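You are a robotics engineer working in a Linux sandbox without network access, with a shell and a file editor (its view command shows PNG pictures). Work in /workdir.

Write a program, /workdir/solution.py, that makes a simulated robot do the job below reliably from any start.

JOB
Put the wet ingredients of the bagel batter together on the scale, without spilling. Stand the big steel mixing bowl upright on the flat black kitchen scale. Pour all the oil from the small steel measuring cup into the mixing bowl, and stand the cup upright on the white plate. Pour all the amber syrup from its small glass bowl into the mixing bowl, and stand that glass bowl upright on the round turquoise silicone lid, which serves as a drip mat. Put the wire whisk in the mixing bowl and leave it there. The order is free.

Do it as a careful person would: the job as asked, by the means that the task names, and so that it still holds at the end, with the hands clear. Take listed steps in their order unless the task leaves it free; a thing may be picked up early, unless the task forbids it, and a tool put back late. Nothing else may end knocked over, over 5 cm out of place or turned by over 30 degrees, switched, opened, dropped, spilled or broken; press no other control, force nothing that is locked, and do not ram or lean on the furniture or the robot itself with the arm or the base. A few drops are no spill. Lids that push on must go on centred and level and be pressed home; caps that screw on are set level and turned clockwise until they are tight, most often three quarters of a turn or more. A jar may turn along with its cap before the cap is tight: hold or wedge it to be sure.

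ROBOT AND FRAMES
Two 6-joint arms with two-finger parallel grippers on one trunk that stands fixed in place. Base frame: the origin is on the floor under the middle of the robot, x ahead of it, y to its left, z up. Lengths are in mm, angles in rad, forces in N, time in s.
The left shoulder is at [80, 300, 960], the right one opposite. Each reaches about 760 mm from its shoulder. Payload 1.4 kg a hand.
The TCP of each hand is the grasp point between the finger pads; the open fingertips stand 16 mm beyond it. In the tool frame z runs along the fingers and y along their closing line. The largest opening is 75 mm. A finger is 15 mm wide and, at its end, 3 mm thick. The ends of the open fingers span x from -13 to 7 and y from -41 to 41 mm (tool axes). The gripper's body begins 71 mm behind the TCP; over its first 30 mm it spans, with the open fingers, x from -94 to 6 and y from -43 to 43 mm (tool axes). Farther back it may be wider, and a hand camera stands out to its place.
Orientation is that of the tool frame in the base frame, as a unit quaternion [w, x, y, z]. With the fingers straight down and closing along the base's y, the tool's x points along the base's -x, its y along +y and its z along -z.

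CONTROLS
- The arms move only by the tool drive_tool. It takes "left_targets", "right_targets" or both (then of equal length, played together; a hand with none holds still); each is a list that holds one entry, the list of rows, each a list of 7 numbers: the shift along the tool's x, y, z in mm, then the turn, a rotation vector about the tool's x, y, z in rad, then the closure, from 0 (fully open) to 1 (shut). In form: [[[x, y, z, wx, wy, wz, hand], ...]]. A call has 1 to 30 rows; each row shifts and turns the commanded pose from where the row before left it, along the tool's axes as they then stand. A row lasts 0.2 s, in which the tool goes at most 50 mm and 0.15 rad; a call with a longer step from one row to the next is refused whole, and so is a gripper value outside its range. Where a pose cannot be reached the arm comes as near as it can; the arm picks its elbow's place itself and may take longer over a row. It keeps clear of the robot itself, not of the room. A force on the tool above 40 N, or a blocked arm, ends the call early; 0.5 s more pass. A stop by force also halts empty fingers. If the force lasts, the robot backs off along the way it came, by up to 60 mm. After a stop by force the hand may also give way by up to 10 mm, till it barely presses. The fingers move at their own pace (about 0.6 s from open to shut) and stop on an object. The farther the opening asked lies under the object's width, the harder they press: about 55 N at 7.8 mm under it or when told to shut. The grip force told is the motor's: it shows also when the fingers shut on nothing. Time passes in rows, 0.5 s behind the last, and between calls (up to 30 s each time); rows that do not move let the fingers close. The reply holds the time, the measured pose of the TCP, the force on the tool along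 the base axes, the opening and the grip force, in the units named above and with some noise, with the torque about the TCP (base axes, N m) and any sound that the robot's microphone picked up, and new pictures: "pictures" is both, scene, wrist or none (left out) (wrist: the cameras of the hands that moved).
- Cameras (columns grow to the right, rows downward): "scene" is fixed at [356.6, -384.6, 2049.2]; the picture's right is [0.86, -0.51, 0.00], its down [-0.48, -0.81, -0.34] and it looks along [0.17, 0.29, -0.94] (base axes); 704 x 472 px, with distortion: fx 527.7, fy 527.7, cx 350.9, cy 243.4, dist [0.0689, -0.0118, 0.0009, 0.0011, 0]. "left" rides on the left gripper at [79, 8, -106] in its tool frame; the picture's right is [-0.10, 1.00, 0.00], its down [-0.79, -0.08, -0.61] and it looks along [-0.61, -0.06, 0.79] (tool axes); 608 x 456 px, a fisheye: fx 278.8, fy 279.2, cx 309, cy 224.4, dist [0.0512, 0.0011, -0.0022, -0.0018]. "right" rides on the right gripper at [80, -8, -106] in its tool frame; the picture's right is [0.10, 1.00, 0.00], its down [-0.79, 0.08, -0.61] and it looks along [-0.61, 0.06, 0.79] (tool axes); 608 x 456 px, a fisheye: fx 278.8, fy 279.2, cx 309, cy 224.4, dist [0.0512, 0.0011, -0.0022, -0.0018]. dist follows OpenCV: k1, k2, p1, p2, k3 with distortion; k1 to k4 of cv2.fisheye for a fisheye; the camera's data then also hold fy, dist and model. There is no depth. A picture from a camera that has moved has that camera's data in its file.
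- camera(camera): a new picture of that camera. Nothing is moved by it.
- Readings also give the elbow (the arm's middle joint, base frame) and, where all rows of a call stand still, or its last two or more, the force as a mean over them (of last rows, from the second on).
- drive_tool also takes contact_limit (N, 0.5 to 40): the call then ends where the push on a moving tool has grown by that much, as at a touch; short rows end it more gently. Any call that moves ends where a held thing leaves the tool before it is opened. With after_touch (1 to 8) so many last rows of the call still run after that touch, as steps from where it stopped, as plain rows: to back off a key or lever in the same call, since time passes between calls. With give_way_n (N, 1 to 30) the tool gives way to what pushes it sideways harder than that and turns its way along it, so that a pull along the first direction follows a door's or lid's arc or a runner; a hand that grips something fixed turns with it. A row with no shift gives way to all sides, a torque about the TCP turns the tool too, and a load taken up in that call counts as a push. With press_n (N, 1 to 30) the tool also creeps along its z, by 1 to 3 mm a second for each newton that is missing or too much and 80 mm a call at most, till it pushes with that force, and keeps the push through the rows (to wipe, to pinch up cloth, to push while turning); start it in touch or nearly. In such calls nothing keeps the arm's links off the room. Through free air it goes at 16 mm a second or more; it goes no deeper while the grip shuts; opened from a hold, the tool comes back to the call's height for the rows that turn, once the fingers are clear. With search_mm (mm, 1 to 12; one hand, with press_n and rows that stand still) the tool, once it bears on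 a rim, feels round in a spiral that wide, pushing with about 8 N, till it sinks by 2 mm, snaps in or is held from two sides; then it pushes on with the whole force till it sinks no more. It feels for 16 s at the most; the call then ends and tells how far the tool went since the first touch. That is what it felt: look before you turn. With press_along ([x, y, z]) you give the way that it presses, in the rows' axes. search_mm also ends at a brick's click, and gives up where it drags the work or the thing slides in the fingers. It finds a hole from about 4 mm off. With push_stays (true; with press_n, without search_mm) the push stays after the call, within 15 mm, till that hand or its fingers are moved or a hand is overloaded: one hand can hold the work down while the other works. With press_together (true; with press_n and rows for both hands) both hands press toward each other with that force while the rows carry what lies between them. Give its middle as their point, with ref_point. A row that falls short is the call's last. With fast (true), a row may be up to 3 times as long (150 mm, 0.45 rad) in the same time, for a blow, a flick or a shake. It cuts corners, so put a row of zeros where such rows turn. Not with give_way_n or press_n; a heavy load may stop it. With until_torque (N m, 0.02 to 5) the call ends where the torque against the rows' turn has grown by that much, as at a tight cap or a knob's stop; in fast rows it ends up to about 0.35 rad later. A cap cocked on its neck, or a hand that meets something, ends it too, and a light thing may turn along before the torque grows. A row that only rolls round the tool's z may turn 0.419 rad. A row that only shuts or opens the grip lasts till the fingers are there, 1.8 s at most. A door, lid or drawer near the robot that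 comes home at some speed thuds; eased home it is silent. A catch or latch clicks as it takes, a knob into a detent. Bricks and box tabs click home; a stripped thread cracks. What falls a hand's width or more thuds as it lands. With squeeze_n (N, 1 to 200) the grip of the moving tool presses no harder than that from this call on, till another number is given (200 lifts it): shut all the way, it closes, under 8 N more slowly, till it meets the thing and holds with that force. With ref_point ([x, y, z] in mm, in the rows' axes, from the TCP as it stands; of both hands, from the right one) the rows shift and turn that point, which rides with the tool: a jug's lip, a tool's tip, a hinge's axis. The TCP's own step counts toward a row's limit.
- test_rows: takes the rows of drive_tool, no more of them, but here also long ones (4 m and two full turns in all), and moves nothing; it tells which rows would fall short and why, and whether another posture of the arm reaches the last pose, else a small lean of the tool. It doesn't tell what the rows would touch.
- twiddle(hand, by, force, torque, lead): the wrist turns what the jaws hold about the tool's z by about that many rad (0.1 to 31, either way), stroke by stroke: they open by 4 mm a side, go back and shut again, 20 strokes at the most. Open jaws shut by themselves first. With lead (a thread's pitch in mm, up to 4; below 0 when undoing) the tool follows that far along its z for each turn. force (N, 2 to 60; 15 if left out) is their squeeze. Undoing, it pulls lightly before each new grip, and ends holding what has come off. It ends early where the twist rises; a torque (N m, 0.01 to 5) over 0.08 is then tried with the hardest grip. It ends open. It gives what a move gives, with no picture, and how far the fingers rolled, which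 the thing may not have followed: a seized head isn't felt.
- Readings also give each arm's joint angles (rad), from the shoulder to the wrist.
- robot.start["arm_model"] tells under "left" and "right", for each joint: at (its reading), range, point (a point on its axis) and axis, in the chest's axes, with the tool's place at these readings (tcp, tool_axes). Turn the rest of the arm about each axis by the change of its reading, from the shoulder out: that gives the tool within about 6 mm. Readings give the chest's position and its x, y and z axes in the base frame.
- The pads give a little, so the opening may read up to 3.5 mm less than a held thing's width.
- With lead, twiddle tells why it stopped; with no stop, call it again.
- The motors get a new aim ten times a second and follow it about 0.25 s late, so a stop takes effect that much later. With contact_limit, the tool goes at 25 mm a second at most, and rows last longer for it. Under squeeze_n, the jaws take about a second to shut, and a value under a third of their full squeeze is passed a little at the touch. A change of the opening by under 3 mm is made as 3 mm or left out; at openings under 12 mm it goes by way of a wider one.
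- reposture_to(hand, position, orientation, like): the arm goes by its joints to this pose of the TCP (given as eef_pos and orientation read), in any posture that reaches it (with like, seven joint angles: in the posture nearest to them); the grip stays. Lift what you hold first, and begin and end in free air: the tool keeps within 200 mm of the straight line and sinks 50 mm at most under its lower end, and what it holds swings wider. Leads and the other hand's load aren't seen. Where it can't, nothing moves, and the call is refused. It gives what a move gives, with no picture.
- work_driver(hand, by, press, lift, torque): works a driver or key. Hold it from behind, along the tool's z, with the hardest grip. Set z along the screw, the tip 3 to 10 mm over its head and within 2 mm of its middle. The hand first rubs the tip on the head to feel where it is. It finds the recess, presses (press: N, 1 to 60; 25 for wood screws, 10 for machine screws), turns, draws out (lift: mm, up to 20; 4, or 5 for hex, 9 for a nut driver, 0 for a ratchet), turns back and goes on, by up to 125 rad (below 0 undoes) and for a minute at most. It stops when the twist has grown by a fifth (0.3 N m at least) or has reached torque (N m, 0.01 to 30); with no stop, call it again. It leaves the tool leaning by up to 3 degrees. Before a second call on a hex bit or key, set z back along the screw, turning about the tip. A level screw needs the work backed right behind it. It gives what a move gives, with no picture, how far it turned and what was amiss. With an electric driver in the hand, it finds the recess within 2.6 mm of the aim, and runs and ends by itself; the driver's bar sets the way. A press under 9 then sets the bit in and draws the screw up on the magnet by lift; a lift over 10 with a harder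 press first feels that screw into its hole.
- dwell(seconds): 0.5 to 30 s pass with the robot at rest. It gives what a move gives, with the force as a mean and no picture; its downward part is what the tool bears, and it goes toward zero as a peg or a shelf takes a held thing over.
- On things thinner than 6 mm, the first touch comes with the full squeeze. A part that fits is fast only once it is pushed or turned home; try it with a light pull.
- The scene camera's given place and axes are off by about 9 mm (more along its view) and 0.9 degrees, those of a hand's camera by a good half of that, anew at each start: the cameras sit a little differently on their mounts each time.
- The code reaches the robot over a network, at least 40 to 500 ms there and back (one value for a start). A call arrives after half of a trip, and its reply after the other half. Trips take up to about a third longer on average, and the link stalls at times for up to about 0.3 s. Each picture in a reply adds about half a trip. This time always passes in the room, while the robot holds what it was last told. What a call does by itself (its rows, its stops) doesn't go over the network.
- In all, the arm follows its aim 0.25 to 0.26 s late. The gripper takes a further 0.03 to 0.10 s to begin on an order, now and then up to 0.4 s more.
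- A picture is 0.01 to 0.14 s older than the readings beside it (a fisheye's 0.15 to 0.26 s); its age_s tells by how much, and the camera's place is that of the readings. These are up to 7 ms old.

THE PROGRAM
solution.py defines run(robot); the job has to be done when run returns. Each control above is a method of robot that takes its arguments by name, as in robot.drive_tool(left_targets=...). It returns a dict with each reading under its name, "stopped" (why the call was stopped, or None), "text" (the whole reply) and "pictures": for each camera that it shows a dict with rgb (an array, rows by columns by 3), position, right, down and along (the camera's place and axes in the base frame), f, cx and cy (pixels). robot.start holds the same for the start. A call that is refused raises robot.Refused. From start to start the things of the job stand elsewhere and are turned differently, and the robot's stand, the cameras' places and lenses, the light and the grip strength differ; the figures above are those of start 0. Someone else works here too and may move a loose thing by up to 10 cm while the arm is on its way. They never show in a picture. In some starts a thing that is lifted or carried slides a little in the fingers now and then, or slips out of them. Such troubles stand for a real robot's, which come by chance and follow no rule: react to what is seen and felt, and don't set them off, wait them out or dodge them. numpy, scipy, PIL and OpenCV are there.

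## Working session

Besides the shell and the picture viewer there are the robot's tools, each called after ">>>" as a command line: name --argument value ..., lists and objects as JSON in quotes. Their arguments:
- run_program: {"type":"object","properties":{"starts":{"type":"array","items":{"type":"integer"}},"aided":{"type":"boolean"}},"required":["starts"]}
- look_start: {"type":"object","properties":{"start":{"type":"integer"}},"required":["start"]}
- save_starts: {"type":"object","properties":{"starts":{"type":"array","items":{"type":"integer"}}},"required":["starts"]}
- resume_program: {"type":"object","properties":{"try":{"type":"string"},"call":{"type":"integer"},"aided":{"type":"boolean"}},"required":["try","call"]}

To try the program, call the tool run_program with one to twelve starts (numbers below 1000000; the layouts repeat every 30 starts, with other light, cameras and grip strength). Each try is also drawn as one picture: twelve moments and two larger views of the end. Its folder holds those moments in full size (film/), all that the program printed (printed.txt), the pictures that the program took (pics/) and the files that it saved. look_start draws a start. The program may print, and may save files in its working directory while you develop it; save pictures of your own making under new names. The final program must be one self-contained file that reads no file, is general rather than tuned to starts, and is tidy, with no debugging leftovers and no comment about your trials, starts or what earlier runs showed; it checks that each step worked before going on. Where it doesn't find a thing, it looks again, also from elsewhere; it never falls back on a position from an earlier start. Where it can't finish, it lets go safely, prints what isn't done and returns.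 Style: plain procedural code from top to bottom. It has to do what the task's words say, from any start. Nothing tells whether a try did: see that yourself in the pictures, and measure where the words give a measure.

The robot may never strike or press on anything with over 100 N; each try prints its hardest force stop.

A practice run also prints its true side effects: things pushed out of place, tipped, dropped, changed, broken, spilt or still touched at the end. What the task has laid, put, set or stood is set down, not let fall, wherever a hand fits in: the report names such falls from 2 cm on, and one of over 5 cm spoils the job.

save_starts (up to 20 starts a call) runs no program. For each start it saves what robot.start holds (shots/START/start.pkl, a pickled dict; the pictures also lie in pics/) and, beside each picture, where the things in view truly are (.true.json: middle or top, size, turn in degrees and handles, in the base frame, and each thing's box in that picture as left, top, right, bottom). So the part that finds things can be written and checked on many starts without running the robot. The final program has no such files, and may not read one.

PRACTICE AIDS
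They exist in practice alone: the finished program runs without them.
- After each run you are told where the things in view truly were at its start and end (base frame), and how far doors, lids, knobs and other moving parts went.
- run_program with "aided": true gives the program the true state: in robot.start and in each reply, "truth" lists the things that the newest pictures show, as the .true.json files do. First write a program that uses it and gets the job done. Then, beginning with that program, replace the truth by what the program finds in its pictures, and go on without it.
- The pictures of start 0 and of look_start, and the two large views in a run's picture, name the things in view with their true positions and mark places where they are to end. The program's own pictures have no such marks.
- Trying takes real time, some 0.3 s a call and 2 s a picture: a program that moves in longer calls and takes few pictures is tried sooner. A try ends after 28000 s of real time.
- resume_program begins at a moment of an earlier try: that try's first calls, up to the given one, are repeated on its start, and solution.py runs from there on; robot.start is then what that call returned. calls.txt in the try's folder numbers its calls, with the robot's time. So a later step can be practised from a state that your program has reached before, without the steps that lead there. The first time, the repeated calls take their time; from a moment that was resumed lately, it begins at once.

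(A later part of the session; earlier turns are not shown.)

```bash
cd /workdir; cat src/f_plan.py src/g_job.py
```

```text
# ---------------------------------------------------------------- planning grips, rests and pours

WALL = {"bowl": (122.0, 9 * DEG, 26), "cup": (36.5, 2 * DEG, 13), "glass": (39.5, 7 * DEG, 13)}  # radius, flare, depth
OPENING = {"bowl": 62.0, "cup": 38.0, "glass": 38.0, "whisk": 56.0}
BEARABLE_LEAN = {"bowl": 2 * DEG, "cup": 5 * DEG, "glass": 8 * DEG}
WHISK_GRIP, WHISK_BALLOON, WHISK_LEAN = np.array([-116.0, 0, 0]), np.array([117.0, 0, 0]), 35 * DEG
POUR_TILTS = (38, 58, 78, 98, 118, 18)


def pinch(name, thing, side, x):
    """Tool poses that pinch a vessel's wall, the holds that come of it, and how awkward they are.

    The fingers run along the wall, one way or the other by `side`. x holds the heading from the
    pinch to the vessel's middle, the fingers' dip, and their lean, twist and shift against the wall.
    """
    radius, flare, depth = WALL[name]
    heading, dip, lean, twist, shift = np.moveaxis(x[..., :5], -1, 0)
    inward, cos, sin = level(heading), np.cos(dip)[..., None], np.sin(dip)[..., None]
    down, along = inward * np.sin(flare) - UP * np.cos(flare), side * np.cross(inward, UP)
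    ahead, under = cos * along + sin * down, cos * down - sin * along
    axes = np.stack([under, np.cross(ahead, under), ahead], -1)
    pivot = thing[0] + UP * HEIGHT[name] - radius * inward + depth / 3 * down
    lever = depth * (2 / 3 * down + 0.45 * along * cos / np.maximum(sin, 0.3)) - 16 * ahead
    swing = about(2, twist) @ turn(side * along * lean[..., None])
    pose = pivot + apply(swing, lever + 30 * shift[..., None] * axes[..., 1]), swing @ axes
    awkward = (lean**2 + twist**2) / BEARABLE_LEAN[name]**2 + (dip / DEG - 33)**2 / 36 + 36 * shift**2
    return pose, hold_of((pivot + lever, axes), thing), awkward


def handle_grip(name, thing, side, x):
    """As pinch, for the whisk's handle; x holds the fingers' slant along it and their roll about it."""
    slant, roll = x[..., 0], x[..., 1]
    axes = thing[1] @ about(0, roll) @ about(1, slant) @ np.diag([-side, side, -1.0])
    pose = thing[0] + thing[1] @ WHISK_GRIP - 6 * axes[..., 2], axes
    return pose, hold_of(pose, thing), (slant / DEG / 12)**2 + (roll / DEG / 5)**2


def grip_of(name, thing, side, x):
    return (handle_grip if name == "whisk" else pinch)(name, thing, side, x)


def grip_cost(arm, things, name, pose):
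    """What speaks against these tool poses for a grip; the fingers need play on their way down."""
    cost = strain(arm, pose, things, margin=18)[1]
    fingers, radii = placed(finger_balls(OPENING[name]), *pose)
    room = gap(fingers, radii, without(things, name), counter=name != "whisk")
    cost += 4 * short_of(room, 5) + 0.5 * short_of(room, 15)
    if name == "whisk":
        return cost
    play = np.minimum.reduce([gap(fingers + rise * UP, radii, {name: things[name]}, False) for rise in (0, 7, 14)])
    return cost + 4 * short_of(play, 5) + 0.5 * short_of(play, 9)


def rest_of(name, things, y):
    """Poses of a thing where it is to end, and how awkward they are.

    y holds its heading, then a vessel's shift and tilt or the whisk's roll.
    """
    at, axes = things[TARGET[name]]
    if name == "whisk":
        leaning = about(2, y[..., 0]) @ about(1, WHISK_LEAN) @ about(0, y[..., 1])
        return (at + 32 * level(y[..., 0]) + 32 * UP - leaning @ WHISK_BALLOON, leaning), 0
    shift, tilt = (np.concatenate([part, 0 * part[..., :1]], -1) for part in (60 * y[..., 1:3], 0.3 * y[..., 3:5]))
    pose = at + axes @ SEAT[TARGET[name]] + shift, turn(tilt) @ about(2, y[..., 0])
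    return pose, (norm(shift) / 6)**2 + (norm(tilt) / DEG / 2)**2


def rest_cost(arm, things, name, hold, y):
    rest, awkward = rest_of(name, things, y)
    cost = strain(arm, holding_pose(hold, *rest), without(things, name), finger_balls(OPENING[name]))[1]
    room = gap(*placed(shell_balls(name), *rest), without(things, name, TARGET[name]), False)
    return cost + awkward + 4 * short_of(room, 6) + 0.3 * short_of(room, 30)


def plan_grip(bot, name, arm, side, guess=None):
    """The cost and the parameters of the best grip from which the thing can also be put in its place."""
    things = bot["things"]

    def cost(x):
        pose, hold, awkward = grip_of(name, things[name], side, x)
        stray = 0 if guess is None else ((x - guess)[:, :5]**2).sum(-1) * 60
        return awkward + stray + grip_cost(arm, things, name, pose) + rest_cost(arm, things, name, hold, x[:, 5:])

    if guess is not None:
        return search(cost, guess, np.full(10, 0.06))[::-1]
    facing = heading_of(things[name][0] - arm["base"]) + side * np.pi / 2
    first, second = ([0], [0]) if name == "whisk" else (facing + np.array([-0.8, -0.4, 0, 0.4]) * side, [0.55])
    starts = grid(first, second, [0], [0], [0], np.arange(0, 6.2, 0.3), [0], [0], [0], [0]).T
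    return search(cost, starts, np.full(10, 0.2), 18, 300)[::-1]


def choose_grip(bot, name):
    """Arm, side and parameters of the grip; a vessel that is to pour is held so that it tips inward."""
    options = [(arm, side) for arm in bot["arms"] for side in ((arm["side"],) if name in DRAIN_TIME else (1, -1))]
    (cost, x), arm, side = min(((plan_grip(bot, name, *option), *option) for option in options), key=lambda o: o[0][0])
    if cost > 200:
        raise Setback(f"the {name} is out of reach")
    return arm, side, x


def plan_rest(bot, arm, guess=None):
    """Parameters and joint angles that put the held thing in its place."""
    name, hold, things = arm["holds"], arm["hold"], bot["things"]
    starts = grid(np.arange(0, 6.2, 0.15), [0], [0], [0], [0]).T if guess is None else guess
    y = search(lambda y: rest_cost(arm, things, name, hold, y) + (0 if guess is None else 60 * ((y - guess)**2).sum(-1)),
               starts, np.full(5, 0.15 if guess is None else 0.05))[0]
    return y, solve_arm(arm, *holding_pose(hold, *rest_of(name, things, y)[0]))[0]


def plan_lift(bot, arm, hold, name):
    """Joint angles that hold a thing upright above where it stands, or nearer by if that is too far."""
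    at, axes = bot["things"][name]
    others, front = without(bot["things"], name), front_balls(dict(arm, holds=name, hold=hold))

    def lifted(y):
        return strain(arm, holding_pose(hold, at + 65 * UP + 100 * y[..., 1:], about(2, y[..., :1])[..., 0, :, :] @ axes), others, front)

    y = search(lambda y: lifted(y)[1] + 15 * (y**2).sum(-1) + 100 * short_of(y[:, 3], 0), np.zeros(4), np.full(4, 0.4))[0]
    return lifted(y)[0]


def plan_look(bot, arm, spot, distance, steepness, near):
    """Joint angles near the given ones from which the hand's camera sees a spot, just past the fingertips."""
    front, banking = front_balls(arm), tool_pose(arm, near)[1][2, 1]
    aside = -0.25 * np.sign(arm["hold"][0][1]) if arm["holds"] else 0

    def cost(q):
        position, axes = tool_pose(arm, q)
        sight = spot - position - axes @ [80, 0, -106]
        x, y, z = apply(inverse(axes), unit(sight)).T
        aim = (np.arctan2(-x, z) / DEG - 19)**2 / 9 + ((y - aside) / 0.15)**2 + ((axes[:, 2, 1] - banking) / 0.08)**2
        slant = short_of(np.arcsin(-unit(sight)[:, 2]) / DEG, steepness)**2 / 4
        return (strain(arm, (position, axes), bot["things"], front, 45)[1] + aim + slant
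                + ((norm(sight) - distance) / 20)**2 + (norm((q - near) * LEVERS) / 80)**2)

    return search(cost, near, np.full(6, 0.3), 16, 240)[0]


def plan_pour(bot, arm):
    """Joint angles that tip the held vessel ever farther, with its lip over the mixing bowl's middle."""
    name, hold, bowl, front = arm["holds"], arm["hold"], bot["things"]["bowl"][0], front_balls(arm)
    away = heading_of(hold[1].T @ hold[0])

    def tipped(tilt, plan):
        """A plan holds the lip's place on the rim, the heading of the pour and the lip's position."""
        axes = about(2, plan[..., 1]) @ about(1, tilt * DEG) @ about(2, -plan[..., 0])
        lip = RADIUS[name] * level(plan[..., 0]) + HEIGHT[name] * UP
        return strain(arm, holding_pose(hold, plan[..., 2:] - apply(axes, lip), axes), bot["things"], front, 30)

    def cost(plan):
        off = norm((plan[:, 2:] + 12 * level(plan[:, 1]) - bowl) * FLAT)
        change = (((plan - before) / [0.1, 0.1, 12, 12, 12])**2).sum(-1)
        return (4 * tipped(tilt, plan)[1] + 40 * short_of(1.0, np.abs(plan[:, 0] - away))
                + (off / (12 if tilt > 30 else 25))**2 + 0.15 * plan[:, 4] + (1 if plans else 0.1) * change)

    plans = {}
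    for tilt in POUR_TILTS:
        facing = heading_of(bowl - arm["base"]) + away - heading_of(hold[1][2])
        before = plans[min(plans, key=lambda other: abs(other - tilt))] if plans else np.r_[away, facing, bowl + 180 * UP]
        plans[tilt] = search(cost, before, [0.3, 0.3, 30, 30, 20], 12)[0]
    stops = np.array([tipped(tilt, plans[tilt])[0] for tilt in sorted(plans)])
    if max(norm((plan[2:] - bowl) * FLAT) for plan in plans.values()) > 85 or room_around(arm, stops, bot["things"], front).min() < 8:
        raise Setback(f"no safe way to pour from the {name}")
    return stops


# ---------------------------------------------------------------- keeping track of the things

CLEAR_OUTLINE = 0.33
LEAST_WIDTH = 3.0
SEAT_TOLERANCE = {"bowl": 28.0, "glass": 28.0, "cup": 45.0}


def look(bot, view, *names):
    """Renew the places of those things that show in a view; returns the names of those that do not."""
    cues, hidden = cues_of(view), []
    for name in names:
        pose = find(bot, view, cues, name)
        if pose is None:
            hidden.append(name)
        else:
            bot["things"][name] = pose
    return hidden


def look_from_hand(bot, arm, name):
    """Look for a thing from above with a hand's camera, first where it was seen last."""
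    last = [bot["things"][name][0]] if name in bot["things"] else []
    for spot in last + [np.array([x, -y * arm["side"], COUNTER]) for x, y in ((520, 380), (700, 280), (680, 0), (450, 0))]:
        near = np.r_[arm["side"] * heading_of(spot - arm["base"]), 0.4, 1.5, 1.1, PARKED[4:]]
        travel(bot, arm, plan_look(bot, arm, spot, 380, 58, near))
        if not look(bot, hand_view(bot, arm), name):
            return True
    return False


def sight(bot, arm, name, spread):
    """Fit a standing thing's outline in the hand's picture.

    Its height and uprightness are known, so they tell how the hand truly lies. What is left over
    corrects the thing's place, and with it all that the scene camera has given.
    """
    view, (position, tool), guess = hand_view(bot, arm), hand_pose(bot, arm), bot["things"][name]
    spread = spread[:2] + (1, 0, 1, 4) if name == "whisk" else spread + (0,)
    (at, axes), clarity = fit_pose(view, name, guess, spread, position)
    if clarity < CLEAR_OUTLINE:
        return False
    righting = turn(np.cross(axes[:, 2], guess[1][:, 2]))
    shift = position + righting @ (at - position) - guess[0]
    arm["skew"], arm["sag"] = arm["skew"] @ tool.T @ righting @ tool, arm["sag"] + shift[2]
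    bot["scene shift"] = bot["scene shift"] + shift * FLAT
    bot["things"].update({other: (pose[0] + shift * FLAT, pose[1]) for other, pose in bot["things"].items()})
    bot["things"][name] = bot["things"][name][0], righting @ axes
    return True


def approach(bot, arm, name, near):
    """Go to where the hand's camera shows a thing well, and follow it if it has been moved."""
    for _ in range(3):
        expected, axes = bot["things"][name]
        spot = expected + (-70 * axes[:, 0] if name == "whisk" else HEIGHT[name] * UP)
        travel(bot, arm, plan_look(bot, arm, spot, 150 + 1.3 * RADIUS.get(name, 60), 54 if name == "bowl" else 33, raised(arm, near(), 90)))
        look(bot, scene_view(bot), name)
        if norm(bot["things"][name][0] - expected) < 30:
            if sight(bot, arm, name, (16, 16, 6, 3, 3)):
                return
            if arm["holds"] or not look_from_hand(bot, arm, name):
                break
    raise Setback(f"the {arm['name']} hand's camera does not show the {name}")


def check_hold(bot, arm):
    if grip_width(bot, arm) < LEAST_WIDTH:
        raise Setback(f"the {arm['holds']} is not in the hand")


def measure_hold(bot, arm):
    """Correct the hold from the hand's picture, since a thing may turn or slide between the fingers."""
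    check_hold(bot, arm)
    view, tool = hand_view(bot, arm), hand_pose(bot, arm)
    if arm["holds"] == "bowl":
        return
    spread = (8, 2, 1, 0, 1, 1) if arm["holds"] == "whisk" else (3, 3, 3, 4, 4, 0)
    pose, clarity = fit_pose(view, arm["holds"], thing_pose(arm["hold"], tool), spread, tool[0])
    if clarity > CLEAR_OUTLINE:
        arm["hold"] = hold_of(tool, pose)


# ---------------------------------------------------------------- taking, pouring and putting


def take(bot, name):
    """Grip a thing and lift it; returns the arm that holds it."""
    things = bot["things"]
    arm, side, x = choose_grip(bot, name)

    def grip(guess=None):
        x[:] = plan_grip(bot, name, arm, side, guess)[1]
        return solve_arm(arm, *grip_of(name, things[name], side, x)[0])[0]

    set_opening(bot, arm, OPENING[name], 1)
    approach(bot, arm, name, grip)
    above = raised(arm, grip(), 50)
    travel(bot, arm, above)
    settle(bot, arm, above, 4)
    if name != "bowl" and not sight(bot, arm, name, (6, 6, 4, 1.5, 1.5)):
        raise Setback(f"the {name} is not under the hand")
    settle(bot, arm, raised(arm, grip(x.copy()), 35))
    pose, hold, _ = grip_of(name, things[name], side, x)
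    lifted = plan_lift(bot, arm, hold, name)
    lower(bot, arm, pose[0][2] - (10 if name == "whisk" else 0))
    missed = pose[1].T @ (hand_pose(bot, arm)[0] - pose[0]) * [1, 0, name != "whisk"]
    arm["holds"], arm["hold"] = name, (hold[0] - missed, hold[1])
    del things[name]
    set_opening(bot, arm, 0, 5)
    check_hold(bot, arm)
    follow(bot, arm, raised(arm, np.array([raised(arm, arm["aim"], 25), lifted]), LOAD_SAG[name]), 0.35)
    measure_hold(bot, arm)
    return arm


def pour(bot, arm):
    name = arm["holds"]
    look(bot, scene_view(bot), "bowl")
    stops = plan_pour(bot, arm)
    travel(bot, arm, stops[0])
    settle(bot, arm, stops[0], 6)
    check_hold(bot, arm)
    stops = stops + arm["aim"] - stops[0]
    follow(bot, arm, stops[1:], 0.25)
    bot["robot"].dwell(seconds=DRAIN_TIME[name])
    follow(bot, arm, stops[-2::-1], 0.5)
    bot["emptied"].add(name)


def let_go(bot, arm):
    """Open the fingers and draw them off the thing."""
    name = arm["holds"]
    pose = thing_pose(arm["hold"], hand_pose(bot, arm))
    set_opening(bot, arm, OPENING[name], 5)
    arm["holds"] = None
    follow(bot, arm, raised(arm, arm["aim"], 75), 0.4)
    bot["things"][name] = pose if name == "whisk" else standing(bot["things"], name, pose)


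def put(bot, arm):
    """Set the held thing down in its place."""
    name = arm["holds"]
    if name in DRAIN_TIME:
        approach(bot, arm, TARGET[name], lambda: plan_rest(bot, arm)[1])
    measure_hold(bot, arm)
    rest = plan_rest(bot, arm)[1]
    travel(bot, arm, raised(arm, rest, 40))
    settle(bot, arm, raised(arm, rest, 30), 3)
    check_hold(bot, arm)
    lower(bot, arm, tool_pose(arm, rest)[0][2] - 3, 6)
    let_go(bot, arm)


def clear_hands(bot):
    for arm in bot["arms"]:
        if arm["holds"] and grip_width(bot, arm) < LEAST_WIDTH:
            name, arm["holds"] = arm["holds"], None
            set_opening(bot, arm, OPENING[name])
        if arm["holds"]:
            put(bot, arm)
        if norm(arm["aim"] - PARKED) > 0.01:
            park(bot, arm)


# ---------------------------------------------------------------- the job


def get_ready(robot):
    """Draw both arms up and out of the scene camera's view."""
    bot = {"robot": robot, "readings": robot.start, "arms": [], "things": {}, "emptied": set(), "scene shift": np.zeros(3)}
    for name, side in (("left", -1), ("right", 1)):
        arm = {"name": name, "side": side, "base": np.array([60.0, -300 * side, 960]), "skew": np.eye(3), "sag": 7.0,
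               "mount": np.zeros(3), "opening": FULL_OPENING, "holds": None}
        arm["aim"] = joints(bot, arm)
        bot["arms"].append(arm)
        follow(bot, arm, [np.r_[arm["aim"][0], PARKED[1:]], PARKED])
        calibrate_mount(bot, arm)
        park(bot, arm)
    return bot


def run(robot):
    bot = get_ready(robot)
    print("hidden", look(bot, scene_view(bot), *PATTERN, "whisk"))
    for name in TARGET:
        try:
            print("hidden", look(bot, scene_view(bot), name, TARGET[name]))
            arm = take(bot, name)
            if name in DRAIN_TIME:
                pour(bot, arm)
            put(bot, arm)
        except Setback as trouble:
            print("SETBACK", trouble)
        clear_hands(bot)
    scene_view(bot)
```

```bash
cd /workdir; cat dev/mk.sh dev/world.py dev/dbg.py dev/lib.py dev/fits.py
```

```text
#!/bin/bash
# mk.sh final | mk.sh [extra files]
cd /workdir
if [ "$1" = final ]; then cat src/*.py > solution.py; else cat src/*.py dev/world.py dev/dbg.py "$@" > solution.py; fi
python3 -m py_compile solution.py && wc -l solution.py
import json,pickle
NAMES={'steel mixing bowl':'bowl','measuring cup':'cup','glass syrup bowl':'glass','silicone cup lid':'lid','side plate':'plate','kitchen scale pan':'scale','whisk':'whisk'}
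def true_things(T):
    out={}
    for t in T:
        n=NAMES.get(t['name'])
        if not n: continue
        if n=='scale': out[n]=(np.array([t['top'][0]-18,t['top'][1],910.]),np.eye(3)); continue
        c=np.array(t['centre'],float); yaw=t['yaw']*DEG; A=about(2,yaw if n in('cup','whisk') else 0.)
        if n=='whisk': c[2]=929.3; A=A@about(1,-WHISK_SLOPE)
        else: c[2]-=HEIGHT[n]/2
        if n=='cup': c-=43.5*level(yaw)
        out[n]=(c,A)
    return out
def start_things(s): return true_things(json.load(open(f'/workdir/shots/{s}/pics/000_scene.true.json'))['things'])
def mk_arm(name): 
    s=1 if name=='right' else -1
    return {'name':name,'side':s,'base':np.array([60,-300.*s,960]),'skew':np.eye(3),'sag':0.,'mount':np.zeros(3),'opening':75.,'holds':None}


# ======== debug layer
np.set_printoptions(precision=1,suppress=True,linewidth=200)
LOG=[]; BOT=[None]; TRUTH={}
def _now(): return BOT[0]['readings']['time'] if BOT[0] else 0
def _say(*a): print(f'[{_now():5.1f}]',*a)
class _Robot:
    def __init__(s,r): s.r=r; s.start=r.start; s.Refused=r.Refused; s.n=0
    def __getattr__(s,n):
        def f(**k):
            o=getattr(s.r,n)(**k); s.n+=1
            if o.get('truth') and o.get('pictures'):
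                TRUTH['raw']=o['truth']; TRUTH['T']=dict(TRUTH.get('T',{}),**true_things(o['truth']))
            if o.get('stopped'): _say('STOPPED',n,o['stopped'])
            return o
        return f
def _wrap(name,before=None,after=None):
    f=globals()[name]
    def g(*a,**k):
        b=before(*a,**k) if before else None
        o=f(*a,**k)
        if after: after(o,b,*a,**k)
        return o
    globals()[name]=g
def _err(name,pose):
    T=TRUTH.get('T',{})
    return (pose[0]-T[name][0]).round() if name in T else ''
def _tilt(name):
    for t in TRUTH.get('raw',[]):
        if NAMES.get(t['name'])==name: return {k:v for k,v in t.items() if k not in('name','box','size','handles','centre','top')}
LAST={}
def _pack(v): return dict({k:x for k,x in v.items() if k!='lab'},shown=np.packbits(v['shown']>0))
def _fit(o,b,view,name,guess,spread,pivot=None):
    LAST['score']=o[1]
    if view['model']=='fisheye':
        LOG.append({'kind':'fit','t':_now(),'view':_pack(view),'name':name,'guess':guess,'spread':spread,'pivot':pivot,'pose':o[0],'score':o[1],'truth':TRUTH.get('T')})
_wrap('fit_pose',after=_fit)
def _sv(o,b,bot):
    LOG.append({'kind':'scene','t':_now(),'view':_pack(o),'things':dict(bot['things']),'arms':[dict(a) for a in bot['arms']],'readings':{k:v for k,v in bot['readings'].items() if k not in('pictures',)},'truth':TRUTH.get('T')})
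_wrap('scene_view',after=_sv)
_wrap('find_by_surface',after=lambda o,b,*a:LAST.update(match=o[1]))
_wrap('find_whisk',after=lambda o,b,*a:LAST.update(match=o[1]))
def _find(o,b,bot,view,cues,name):
    old=bot['things'].get(name)
    _say('  find',view['model'][:4],name,f"match {LAST['match']:.2f}",'NONE' if o is None else f"edge {LAST.get('score',0):.2f} at {o[0].round()} err {_err(name,o)} moved {'' if old is None else (o[0]-old[0]).round()}")
_wrap('find',after=_find)
def _sight(o,b,bot,arm,name,spread):
    _say('  sight',name,o,f"{LAST['score']:.2f} shift",(bot['things'][name][0]-b).round(),'skew',turn_of(arm['skew'])/DEG,f"sag {arm['sag']:.1f}",'err',_err(name,bot['things'][name]))
_wrap('sight',before=lambda bot,arm,name,spread:bot['things'][name][0],after=_sight)
def _mh(o,b,bot,arm):
    p=thing_pose(arm['hold'],hand_pose(bot,arm)); p0=thing_pose(b,hand_pose(bot,arm))
    _say('  hold',arm['holds'],f"{LAST['score']:.2f} width {grip_width(bot,arm)} change",(arm['hold'][0]-b[0]).round(),(turn_of(arm['hold'][1]@b[1].T)/DEG).round(),'err before',_err(arm['holds'],p0),'after',_err(arm['holds'],p),f"tilt {tilt_of(p0[1])/DEG:.0f}->{tilt_of(p[1])/DEG:.0f}",_tilt(arm['holds']))
_wrap('measure_hold',before=lambda bot,arm:arm['hold'],after=_mh)
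_wrap('choose_grip',after=lambda o,b,bot,name:_say('GRIP',name,o[0]['name'],o[1],(o[2][:4]/DEG).round()))
_wrap('calibrate_mount',before=lambda bot,arm:BOT.__setitem__(0,bot),after=lambda o,b,bot,arm:_say('mount',arm['name'],arm['mount']))
def _settle(o,b,bot,arm,goal,*a):
    p,w=hand_pose(bot,arm),tool_pose(arm,goal)
    _say('  settle',bot['robot'].n-b,'calls, off',(p[0]-w[0]),f"{norm(turn_of(p[1].T@w[1]))/DEG:.1f} deg")
_wrap('settle',before=lambda bot,*a:bot['robot'].n,after=_settle)
_wrap('lower',before=lambda bot,*a:bot['robot'].n,after=lambda o,b,bot,arm,h,*a:_say('  lower',bot['robot'].n-b,f"calls, left {hand_pose(bot,arm)[0][2]-h:.1f} lag {hand_pose(bot,arm)[0][2]-tool_pose(arm,arm['aim'])[0][2]:.1f}"))
for _n in ('take','pour','put','let_go','park','look_from_hand'):
    _wrap(_n,before=(lambda n:lambda bot,*a:_say(n.upper(),*[x if isinstance(x,str) else x['name'] for x in a],'call',bot['robot'].n))(_n))
_run=run
def run(robot):
    try: _run(_Robot(robot))
    finally: pickle.dump(LOG,open('log.pkl','wb'))
import glob,sys,os,time
for f in sorted(glob.glob('/workdir/src/*.py')): exec(compile(open(f).read(),f,'exec'))
exec(open('/workdir/dev/world.py').read())
np.set_printoptions(precision=1,suppress=True,linewidth=170)
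def logs(run): return pickle.load(open(glob.glob(f'/workdir/runs/{run:03d}_*/log.pkl')[0],'rb'))
def unpack(v):
    w=view_of(v); return dict(v,lab=w['lab'],shown=np.unpackbits(v['shown'])[:w['shown'].size].reshape(w['shown'].shape).astype(np.float32))
def start(s): return pickle.load(open(f'/workdir/shots/{s}/start.pkl','rb'))
def canvas(view,k=1): return cv2.resize(np.ascontiguousarray(view['rgb'][...,::-1]),None,fx=k,fy=k,interpolation=cv2.INTER_CUBIC)
def dots(im,view,P,col,k=1):
    for u,v in pixels(view,P).reshape(-1,2):
        if abs(u)<3000 and abs(v)<3000: cv2.circle(im,(int(round((u+.5)*k-.5)),int(round((v+.5)*k-.5))),0 if k==1 else 1,col,-1)
def ring(at,r,z,n=90): return at+UP*z+r*level(np.linspace(0,2*np.pi,n,endpoint=False))
def montage(ims,n,out='/workdir/dev/m0.png'):
    ims=list(ims)
    while len(ims)%n: ims.append(np.zeros_like(ims[0]))
    cv2.imwrite(out,np.vstack([np.hstack(ims[i:i+n]) for i in range(0,len(ims),n)]))
def label(im,t): im=np.ascontiguousarray(im); cv2.putText(im,t,(4,14),0,0.5,(0,0,255),1); return im
exec(open('/workdir/dev/lib.py').read())
def arcs_at(view,name,pose):
    at,axes=pose
    return outline(name,apply(axes.T,view['position']-at)[None])[0]@axes.T+at
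def showfit(e,pose=None):
    v=e['view']; im=canvas(v)
    for P,col in ((e['guess'],(255,0,0)),(pose or e['pose'],(0,0,255))):
        for u,w in pixels(v,arcs_at(v,e['name'],P)).reshape(-1,2):
            if abs(u)<2000 and abs(w)<2000: cv2.circle(im,(int(round(u)),int(round(w))),1,col,-1)
    return label(im,f"{e['t']:.0f} {e['name']} {e['score']:.2f}")
if __name__=='__main__':
    L=[e for e in logs(int(sys.argv[1])) if e['kind']=='fit']
    if sys.argv[2:]: L=[L[int(i)] for i in sys.argv[2:]]
    montage([showfit(e) for e in L],min(3,len(L)))
```

```bash
cd /workdir; ls runs/013_start19 runs/013_start5; cat runs/013_start19/printed.txt; echo ------; cat runs/013_start5/printed.txt
```

```text
runs/013_start19:
calls.txt
film
film.png
log.pkl
pics
printed.txt
solution.py

runs/013_start5:
calls.txt
film
film.png
log.pkl
pics
printed.txt
solution.py
[  7.3] mount left [ 1.8 -2.2  1.9]
[  7.3] PARK left call 4
[ 16.2] mount right [-5.7  3.8  0.9]
[ 16.2] PARK right call 10
[ 18.0]   find radi bowl match 0.95 edge 0.64 at [ 501. -411.  910.] err [1. 7. 0.] moved 
[ 18.0]   find radi scale match 0.79 edge 0.56 at [609. -57. 910.] err [-1.  3.  0.] moved 
[ 18.0]   find radi plate match 0.84 edge 0.74 at [472. 289. 910.] err [-1. -1.  0.] moved 
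[ 18.0]   find radi lid match 1.00 edge 0.56 at [ 718. -342.  910.] err [-2.  8.  0.] moved 
[ 18.0]   find radi glass match 0.99 edge 0.74 at [ 702. -201.  910.] err [-3.  5.  0.] moved 
[ 18.0]   find radi cup match 1.00 edge 0.46 at [685. 159. 910.] err [-3. -1.  0.] moved 
[ 18.0]   find radi whisk match 0.96 edge 0.46 at [444. -52. 929.] err [ 4. -2.  0.] moved 
hidden []
[ 18.0]   find radi bowl match 0.95 edge 0.64 at [ 501. -411.  910.] err [1. 7. 0.] moved [-0. -0.  0.]
[ 18.0]   find radi scale match 0.79 edge 0.56 at [609. -57. 910.] err [-1.  3.  0.] moved [-0. -0.  0.]
hidden []
[ 18.0] TAKE bowl call 14
[ 18.0] GRIP bowl right -1 [-112.   32.    0.   -0.]
[ 37.0]   find radi bowl match 0.92 edge 0.66 at [ 500. -410.  910.] err [-0.  8.  0.] moved [-2.  1.  0.]
[ 38.4]   sight bowl True 0.56 shift [-0. -1.  0.] skew [-0.   0.8 -0.2] sag 7.2 err [-0.  7.  0.]
[ 47.7]   settle 1 calls, off [-0.2  1.  -1. ] 0.1 deg
[ 49.2]   settle 1 calls, off [-0.2 -1.3  1.4] 0.3 deg
[ 54.4]   lower 4 calls, left -1.9 lag 5.7
[ 60.0]   hold bowl 0.56 width 6.0 change [0. 0. 0.] [0. 0. 0.] err before [-11.  -7.  27.] after [-11.  -7.  27.] tilt 3->3 {'yaw': 96.0, 'tilt': 15, 'foot_top_z': [907.0, 1120.0]}
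[ 60.0] PUT right call 28
[ 60.9]   hold bowl 0.56 width 6.0 change [0. 0. 0.] [0. 0. 0.] err before [-11.  -7.  27.] after [-11.  -7.  27.] tilt 3->3 {'yaw': 96.0, 'tilt': 15, 'foot_top_z': [907.0, 1120.0]}
[ 82.1]   settle 8 calls, off [0.6 1.4 2.3] 0.9 deg
[ 88.6]   lower 5 calls, left 10.8 lag 62.6
[ 88.6] LET_GO right call 44
[ 92.8] PARK right call 46
[ 99.3]   find radi glass match 0.98 edge 0.74 at [ 715. -195.  910.] err [-3.  4.  0.] moved [13.  8.  0.]
[ 99.3]   find radi lid match 1.00 edge 0.57 at [ 717. -344.  910.] err [-3.  6.  0.] moved [-1. -0.  0.]
hidden []
[ 99.3] TAKE glass call 49
[ 99.3] GRIP glass right 1 [100.  34.   1.  -5.]
[108.4]   find radi glass match 0.71 edge 0.72 at [ 715. -195.  910.] err [-3.  4.  0.] moved [ 0. -0.  0.]
[109.7]   sight glass True 0.56 shift [-5.  0.  0.] skew [-0.9  2.7  1.2] sag 9.5 err [-7.  4.  0.]
[114.5]   settle 1 calls, off [ 1.2  0.3 -1.3] 0.5 deg
[115.2]   sight glass True 0.45 shift [ 5. -3.  0.] skew [-1.   2.7  1.5] sag 9.0 err [-2.  1.  0.]
[125.4]   settle 8 calls, off [ 0.4  1.3 -1.3] 0.3 deg
[131.0]   lower 4 calls, left -1.4 lag 6.7
[136.4]   hold glass 0.42 width 6.0 change [-6.  2.  1.] [-2. -4.  2.] err before [ 1. -2.  0.] after [5. 0. 5.] tilt 1->4 {'yaw': -2.0, 'tilt': 2, 'foot_top_z': [970.0, 1024.0]}
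[136.4] POUR right call 71
[136.4]   find radi bowl match 0.85 edge 0.69 at [619. -53. 928.] err [-3. -4.  0.] moved [-27.  -5.   0.]
[146.5]   settle 1 calls, off [-0.7 -0.3 -1.3] 0.5 deg
[193.4] PUT right call 80
[200.2]   find radi lid match 0.79 edge 0.59 at [ 716. -346.  910.] err [-4.  4.  0.] moved [-1.  1.  0.]
[201.4]   sight lid True 0.58 shift [ 2. -4.  0.] skew [-1.3  3.3  1.8] sag 3.0 err [-2.  0.  0.]
[202.7]   hold glass 0.48 width 5.6 change [-1.  0.  1.] [ 0. -0. -1.] err before [ 2. -0.  7.] after [3. 0. 7.] tilt 7->7 {'yaw': -3.0, 'tilt': 10, 'foot_top_z': [985.0, 1052.0]}
[207.3]   settle 1 calls, off [-0.3  0.2  2.5] 0.4 deg
[211.1]   lower 3 calls, left 12.1 lag 12.4
[211.1] LET_GO right call 89
[215.3] PARK right call 91
[220.4]   find radi cup match 1.00 edge 0.46 at [687. 151. 910.] err [-1. -9.  0.] moved [-0. -0.  0.]
[220.4]   find radi plate match 0.84 edge 0.75 at [474. 281. 910.] err [ 1. -9.  0.] moved [-0. -0.  0.]
hidden []
[220.4] TAKE cup call 94
[220.4] GRIP cup left -1 [-72.  38.   2.   3.]
[229.9]   find radi cup match 1.00 edge 0.47 at [687. 151. 910.] err [-1. -9.  0.] moved [-0.  0.  0.]
[231.3]   sight cup True 0.47 shift [8. 3. 0.] skew [-0.6  0.5  0.4] sag 10.9 err [ 7. -6.  0.]
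[235.8]   settle 1 calls, off [ 0.7 -0.9  2.6] 0.6 deg
[236.6]   sight cup True 0.40 shift [-4.  2.  0.] skew [ 0.  -0.  -0.5] sag 9.0 err [ 2. -4.  0.]
[241.4]   settle 3 calls, off [-0.7  0.3  0.1] 0.5 deg
[246.5]   lower 4 calls, left -3.4 lag 4.1
[251.8]   hold cup 0.51 width 6.0 change [2. 3. 3.] [-2. -2.  3.] err before [ 3. -1.  5.] after [3. 2. 2.] tilt 2->5 {'yaw': -4.0, 'tilt': 2, 'foot_top_z': [962.0, 1021.0]}
[251.8] POUR left call 111
[251.8]   find radi bowl match 0.64 edge 0.66 at [626. -52. 928.] err [ 4. -3.  0.] moved [ 0. -0.  0.]
[260.0]   settle 0 calls, off [-2.5  2.8 -3.8] 0.8 deg
[292.1] PUT left call 119
[300.6]   find radi plate match 0.68 edge 0.76 at [477. 284. 910.] err [ 4. -6.  0.] moved [-2. -1.  0.]
[301.8]   sight plate True 0.65 shift [-2. -2.  0.] skew [-0.3  3.1 -1.4] sag 9.9 err [ 2. -8.  0.]
[303.1]   hold cup 0.53 width 5.2 change [-2.  1.  4.] [-0. -1.  0.] err before [ -6. -10.   2.] after [-3. -7. -0.] tilt 17->16 {'yaw': 5.0, 'tilt': 15, 'foot_top_z': [998.0, 1079.0]}
[309.9]   settle 1 calls, off [ 0.6 -0.  -0.1] 0.2 deg
[314.6]   lower 4 calls, left 0.3 lag -1.8
[314.6] LET_GO left call 130
[318.8] PARK left call 132
[322.8]   find radi whisk match 0.94 edge 0.53 at [447. -46. 929.] err [7. 4. 0.] moved [-1. 12.  0.]
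[322.8]   find radi bowl match 0.87 edge 0.68 at [623. -54. 928.] err [ 1. -5.  0.] moved [-0.  0.  0.]
hidden []
[322.8] TAKE whisk call 135
[322.8] GRIP whisk right -1 [  0.  -0. -40. -44.]
[334.2]   find radi whisk match 0.42 NONE
[338.6]   sight whisk True 0.49 shift [-5. 13.  0.] skew [-1.3  3.3  1.8] sag 3.9 err [ 2. 17.  0.]
[341.2]   settle 0 calls, off [-1.  -1.4  2.7] 0.3 deg
[342.0]   sight whisk True 0.51 shift [-3. -4.  0.] skew [-1.3  3.7  1.9] sag 3.2 err [-1. 12.  0.]
[344.9]   settle 2 calls, off [-0.4 -0.1  0.1] 0.8 deg
[352.1]   lower 6 calls, left 7.6 lag 19.0
[357.7]   hold whisk 0.42 width 20.0 change [-13.   1.  -1.] [-0.  0. -1.] err before [-2. 14. 60.] after [-3.  1. 60.] tilt 3->3 {'yaw': 84.0, 'tilt': 3, 'foot_top_z': [967.0, 1027.0]}
[357.7] PUT right call 152
[359.1]   hold whisk 0.44 width 20.0 change [-0. -0. -1.] [-0.  0. -0.] err before [-3.  1. 60.] after [-3.  1. 61.] tilt 3->4 {'yaw': 84.0, 'tilt': 3, 'foot_top_z': [967.0, 1028.0]}
[379.7]   settle 1 calls, off [ 0.7 -0.7  1.2] 0.1 deg
[383.5]   lower 3 calls, left 5.4 lag 4.7
[383.5] LET_GO right call 160
[387.7] PARK right call 162
------
[  7.8] mount left [1.  2.1 5.7]
[  7.8] PARK left call 4
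[ 16.5] mount right [-0.  -0.9 -2.1]
[ 16.5] PARK right call 10
[ 18.3]   find radi bowl match 0.76 edge 0.72 at [ 502. -306.  910.] err [ 16. -17.   0.] moved 
[ 18.3]   find radi scale match 0.87 edge 0.65 at [625.  23. 910.] err [ 15. -17.   0.] moved 
[ 18.3]   find radi plate match 0.83 edge 0.73 at [498. 343. 910.] err [ 13. -19.   0.] moved 
[ 18.3]   find radi lid match 1.00 edge 0.60 at [ 738. -295.  910.] err [ 16. -17.   0.] moved 
[ 18.3]   find radi glass match 1.00 edge 0.71 at [ 816. -121.  910.] err [ 14. -17.   0.] moved 
[ 18.3]   find radi cup match 1.00 edge 0.48 at [701. 244. 910.] err [ 13. -16.   0.] moved 
[ 18.3]   find radi whisk match 0.79 edge 0.48 at [437.  17. 929.] err [ 12. -10.   0.] moved 
hidden []
[ 18.3]   find radi bowl match 0.75 edge 0.72 at [ 502. -306.  910.] err [ 16. -17.   0.] moved [-0. -0.  0.]
[ 18.3]   find radi scale match 0.87 edge 0.65 at [625.  23. 910.] err [ 15. -17.   0.] moved [0. 0. 0.]
hidden []
[ 18.3] TAKE bowl call 14
[ 18.3] GRIP bowl right -1 [-65.  33.  -0.   0.]
[ 37.7]   find radi bowl match 0.76 edge 0.71 at [ 502. -306.  910.] err [ 16. -17.   0.] moved [0. 0. 0.]
[ 38.9]   sight bowl True 0.53 shift [-14.  13.   0.] skew [ 0.7 -0.1  0.8] sag 7.4 err [ 2. -4.  0.]
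[ 46.2]   settle 0 calls, off [-1.2 -0.   3.7] 0.4 deg
[ 47.9]   settle 1 calls, off [ 0.1  0.3 -0.7] 0.1 deg
[ 52.8]   lower 4 calls, left -2.9 lag 2.1
[ 58.4]   hold bowl 0.53 width 6.0 change [0. 0. 0.] [0. 0. 0.] err before [  6. -11.  24.] after [  6. -11.  24.] tilt 3->3 {'yaw': 11.0, 'tilt': 15, 'foot_top_z': [897.0, 1110.0]}
[ 58.4] PUT right call 27
[ 59.3]   hold bowl 0.53 width 6.0 change [0. 0. 0.] [0. 0. 0.] err before [  6. -12.  24.] after [  6. -12.  24.] tilt 3->3 {'yaw': 11.0, 'tilt': 15, 'foot_top_z': [897.0, 1110.0]}
[ 66.5]   settle 2 calls, off [-0.1  0.4  2.8] 0.5 deg
[ 69.9]   lower 2 calls, left 25.0 lag 24.6
[ 69.9] LET_GO right call 33
[ 74.4] PARK right call 35
[ 80.8]   find radi glass match 0.99 edge 0.72 at [ 802. -109.  910.] err [-0. -5.  0.] moved [ 0. -0.  0.]
[ 80.8]   find radi lid match 1.00 edge 0.61 at [ 723. -283.  910.] err [ 1. -5.  0.] moved [-0.  0.  0.]
hidden []
[ 80.8] TAKE glass call 38
[ 80.8] GRIP glass right 1 [58. 34. 37.  6.]
[ 90.8]   find radi glass match 0.99 edge 0.73 at [ 802. -109.  910.] err [-0. -5.  0.] moved [0. 0. 0.]
[ 92.2]   sight glass True 0.67 shift [-2.  9.  0.] skew [0.8 0.1 1.2] sag 6.1 err [-2.  5.  0.]
[ 98.8]   settle 1 calls, off [-0.4  1.  -1.2] 0.1 deg
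[ 99.6]   sight glass True 0.46 shift [-1.  1.  0.] skew [1.5 1.  1.8] sag 5.8 err [-2.  5.  0.]
[101.8]   settle 1 calls, off [0.6 0.6 0.7] 0.5 deg
[104.8]   lower 2 calls, left -8.9 lag -6.5
[113.0]   hold glass 0.44 width 6.0 change [-0. -2.  6.] [ 1. -4. -2.] err before [1. 5. 2.] after [ 6.  2. -1.] tilt 1->4 {'yaw': -149.0, 'tilt': 9, 'foot_top_z': [967.0, 1034.0]}
[113.0] POUR right call 51
[113.0]   find radi bowl match 0.91 edge 0.68 at [631.  64. 928.] err [-4.  6.  0.] moved [-20.   7.   0.]
[122.1]   settle 1 calls, off [1.5 1.1 1.2] 0.6 deg
[167.4] PUT right call 60
[174.5]   find radi lid match 0.94 edge 0.61 at [ 721. -273.  910.] err [-1.  5.  0.] moved [-0. -0.  0.]
[175.8]   sight lid True 0.57 shift [-2. -6.  0.] skew [0.5 0.5 2.6] sag -1.8 err [-3. -1.  0.]
[176.9]   hold glass 0.50 width 5.7 change [-1. -1.  1.] [ 1. -1. -1.] err before [4. 6. 3.] after [6. 4. 3.] tilt 10->9 {'yaw': -145.0, 'tilt': 9, 'foot_top_z': [997.0, 1065.0]}
[182.7]   settle 2 calls, off [ 0.7 -0.8 -0. ] 0.2 deg
[186.6]   lower 3 calls, left 9.9 lag 9.2
[186.6] LET_GO right call 70
[191.6] PARK right call 72
[196.6]   find radi cup match 1.00 edge 0.50 at [686. 257. 910.] err [-3. -3.  0.] moved [ 3. -3.  0.]
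[196.6]   find radi plate match 0.83 edge 0.73 at [479. 359. 910.] err [-6. -3.  0.] moved [-0. -0.  0.]
hidden []
[196.6] TAKE cup call 75
[196.6] GRIP cup left -1 [-65.  37.   1.   2.]
[205.2]   find radi cup match 1.00 edge 0.50 at [686. 257. 910.] err [-2. -3.  0.] moved [0. 0. 0.]
[206.6]   sight cup True 0.47 shift [-1. -3.  0.] skew [ 3.1 -4.7 -1.8] sag -4.8 err [-3. -6.  0.]
[211.9]   settle 1 calls, off [-0.5 -0.7 -1.6] 0.2 deg
[212.7]   sight cup True 0.43 shift [3. 4. 0.] skew [ 3.1 -3.4 -1.9] sag -11.9 err [-0. -2.  0.]
[219.3]   settle 5 calls, off [0.2 0.2 0.2] 0.3 deg
[224.6]   lower 4 calls, left 1.0 lag 9.1
[230.0]   hold cup 0.51 width 5.1 change [-1. -3.  1.] [ 1. -2. -1.] err before [6. 2. 2.] after [ 8. -0.  2.] tilt 3->1 {'yaw': -13.0, 'tilt': 3, 'foot_top_z': [953.0, 1010.0]}
[230.0] POUR left call 94
[230.0]   find radi bowl match 0.71 edge 0.67 at [631.  60. 928.] err [-4.  2.  0.] moved [-0.  0.  0.]
[239.5]   settle 1 calls, off [0.2 0.6 2.7] 0.6 deg
[272.0] PUT left call 103
[284.4]   find radi plate match 0.91 edge 0.71 at [481. 361. 910.] err [-4. -1.  0.] moved [-1. -0.  0.]
[285.7]   sight plate True 0.51 shift [  7. -11.   0.] skew [-2.5 -1.7  1.7] sag -11.1 err [  3. -12.   0.]
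[287.0]   hold cup 0.51 width 4.8 change [1. 4. 1.] [-1.  1.  2.] err before [ 4.  2. 21.] after [ 6.  4. 21.] tilt 27->29 {'yaw': -81.0, 'tilt': 25, 'foot_top_z': [936.0, 1060.0]}
[293.7]   settle 1 calls, off [-0.9 -0.6 -0.8] 0.4 deg
[298.4]   lower 4 calls, left -0.2 lag 1.6
[298.4] LET_GO left call 114
[302.6] PARK left call 116
[306.7]   find radi whisk match 0.73 edge 0.51 at [427.  10. 929.] err [  2. -17.   0.] moved [ -1. -13.   0.]
[306.7]   find radi bowl match 0.90 edge 0.66 at [638.  48. 928.] err [  3. -10.   0.] moved [ 0. -0.  0.]
hidden []
[306.7] TAKE whisk call 119
[306.7] GRIP whisk left 1 [ -7.   0.  59. -24.]
[319.4]   find radi whisk match 0.63 edge 0.66 at [406.  44. 929.] err [-19.  17.   0.] moved [-21.  34.   0.]
[329.5]   find radi whisk match 0.66 edge 0.66 at [405.  44. 929.] err [-20.  17.   0.] moved [-1.  0.  0.]
[334.1]   sight whisk True 0.50 shift [16. -7.  0.] skew [-2.6 -2.   1.9] sag -10.7 err [-4. 10.  0.]
[341.1]   settle 0 calls, off [-0.5 -0.   1.4] 0.4 deg
[341.9]   sight whisk False 0.33 shift [0. 0. 0.] skew [-2.6 -2.   1.9] sag -10.7 err [-4. 10.  0.]
SETBACK the whisk is not under the hand
[341.9] PARK left call 127
```

```bash
cd /workdir; for r in runs/0*; do echo "== $r"; grep -n -i -E "bowl.*(width|tilt)|GRIP bowl" $r/printed.txt | head -4 | cut -c1-220; grep -h -E "^WALL" $r/solution.py; done
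```

```text
== runs/003_start2
2:[{'name': 'steel mixing bowl', 'centre': [510.0, -420.0, 972.0], 'size': [260.0, 256.0, 125.0], 'yaw': -90.0, 'tilt': 0, 'foot_top_z': [910.0, 1035.0]}, {'name': 'kitchen scale pan', 'top': [628.0, -160.0, 928.0], 'siz
== runs/004_start19
== runs/005_start19
== runs/006_start19
== runs/007_start19
== runs/008_start19
== runs/009_start19
1:{'stopped': None, 'text': 'right hand would fall short: row 2 (row 2: the arm is stretched; short by 31.0 mm and 0.0 rad; no clear posture reaches the last pose from here; it does with the tool turned by [-0.384, -0.34
5:    bowl at bowl {'at': array([ 500., -418.,  910.]), 'yaw': 1.6929693744344996, 'tilt': 0, 'c': [500.0, -418.0, 972.0]}
7:    bowl shut bowl {'at': array([ 508., -416.,  910.]), 'yaw': 1.6406094968746698, 'tilt': 0, 'c': [508.0, -416.0, 973.0]}
9:    bowl lift bowl {'at': array([ 509., -417.,  961.]), 'yaw': 1.6406094968746698, 'tilt': 1, 'c': [509.0, -417.0, 1025.0]}
WALL = {"bowl": (122.0, 9 * DEG), "cup": (36.5, 2 * DEG), "glass": (39.5, 7 * DEG)}
== runs/010_start19
4:    bowl at bowl {'at': array([ 500., -418.,  910.]), 'yaw': 1.6929693744344996, 'tilt': 0, 'c': [500.0, -418.0, 972.0]}
6:    bowl shut bowl {'at': array([ 510., -417.,  906.]), 'yaw': 1.6231562043547265, 'tilt': 2, 'c': [510.0, -417.0, 974.0]}
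8:    bowl lift bowl {'at': array([ 509., -416.,  956.]), 'yaw': 1.6231562043547265, 'tilt': 3, 'c': [509.0, -416.0, 1027.0]}
18:    bowl down bowl {'at': array([649., -58., 905.]), 'yaw': 1.8675022996339325, 'tilt': 11, 'c': [649.0, -58.0, 998.0]}
WALL = {"bowl": (122.0, 9 * DEG), "cup": (36.5, 2 * DEG), "glass": (39.5, 7 * DEG)}
== runs/011_start19
17:[ 17.9] GRIP bowl right 1 [99. 33. -0.  0.]
WALL = {"bowl": (122.0, 9 * DEG, 26), "cup": (36.5, 2 * DEG, 13), "glass": (39.5, 7 * DEG, 13)}  # radius, flare, depth
== runs/012_start19
17:[ 17.8] GRIP bowl right 1 [52. 33. -0.  0.]
WALL = {"bowl": (122.0, 9 * DEG, 26), "cup": (36.5, 2 * DEG, 13), "glass": (39.5, 7 * DEG, 13)}  # radius, flare, depth
== runs/013_start19
17:[ 18.0] GRIP bowl right -1 [-112.   32.    0.   -0.]
23:[ 60.0]   hold bowl 0.56 width 6.0 change [0. 0. 0.] [0. 0. 0.] err before [-11.  -7.  27.] after [-11.  -7.  27.] tilt 3->3 {'yaw': 96.0, 'tilt': 15, 'foot_top_z': [907.0, 1120.0]}
25:[ 60.9]   hold bowl 0.56 width 6.0 change [0. 0. 0.] [0. 0. 0.] err before [-11.  -7.  27.] after [-11.  -7.  27.] tilt 3->3 {'yaw': 96.0, 'tilt': 15, 'foot_top_z': [907.0, 1120.0]}
WALL = {"bowl": (122.0, 9 * DEG, 26), "cup": (36.5, 2 * DEG, 13), "glass": (39.5, 7 * DEG, 13)}  # radius, flare, depth
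== runs/013_start5
17:[ 18.3] GRIP bowl right -1 [-65.  33.  -0.   0.]
23:[ 58.4]   hold bowl 0.53 width 6.0 change [0. 0. 0.] [0. 0. 0.] err before [  6. -11.  24.] after [  6. -11.  24.] tilt 3->3 {'yaw': 11.0, 'tilt': 15, 'foot_top_z': [897.0, 1110.0]}
25:[ 59.3]   hold bowl 0.53 width 6.0 change [0. 0. 0.] [0. 0. 0.] err before [  6. -12.  24.] after [  6. -12.  24.] tilt 3->3 {'yaw': 11.0, 'tilt': 15, 'foot_top_z': [897.0, 1110.0]}
WALL = {"bowl": (122.0, 9 * DEG, 26), "cup": (36.5, 2 * DEG, 13), "glass": (39.5, 7 * DEG, 13)}  # radius, flare, depth
```

```bash
cd /workdir; ls runs/013_start19/pics | head -30; ls runs/013_start19/film; sed -n 10,45p runs/013_start19/calls.txt | cut -c1-200
```

```text
000_left.json
000_left.png
000_right.json
000_right.png
000_scene.json
000_scene.png
004_left.json
004_left.png
011_right.json
011_right.png
015_scene.json
015_scene.png
016_scene.json
016_scene.png
021_scene.json
021_scene.png
022_right.json
022_right.png
035_right.json
035_right.png
036_right.json
036_right.png
062_scene.json
062_scene.png
066_scene.json
066_scene.png
067_right.json
067_right.png
071_right.json
071_right.png
00_0s.png
01_24s.png
02_52s.png
03_80s.png
04_99s.png
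05_121s.png
06_153s.png
07_200s.png
08_243s.png
09_299s.png
10_352s.png
11_395s.png
10 16.2 s drive_tool
11 17.2 s drive_tool
12 18.0 s reposture_to
13 18.1 s camera
14 24.0 s camera
15 29.4 s drive_tool
16 37.0 s drive_tool
17 37.1 s camera
18 38.4 s drive_tool
19 46.7 s drive_tool
20 47.7 s drive_tool
21 49.2 s drive_tool
22 51.2 s drive_tool
23 52.4 s drive_tool
24 53.4 s drive_tool
25 54.4 s drive_tool
26 56.4 s drive_tool
27 59.2 s drive_tool
28 60.0 s drive_tool
29 60.9 s drive_tool
30 68.1 s drive_tool
31 72.3 s drive_tool
32 73.7 s drive_tool
33 74.9 s drive_tool
34 76.1 s drive_tool
35 77.3 s drive_tool
36 78.5 s drive_tool
37 79.7 s drive_tool
38 81.1 s drive_tool
39 82.1 s drive_tool
40 83.9 s drive_tool
41 85.3 s drive_tool
42 86.5 s drive_tool
43 87.6 s drive_tool
44 88.6 s drive_tool
45 90.4 s drive_tool
```

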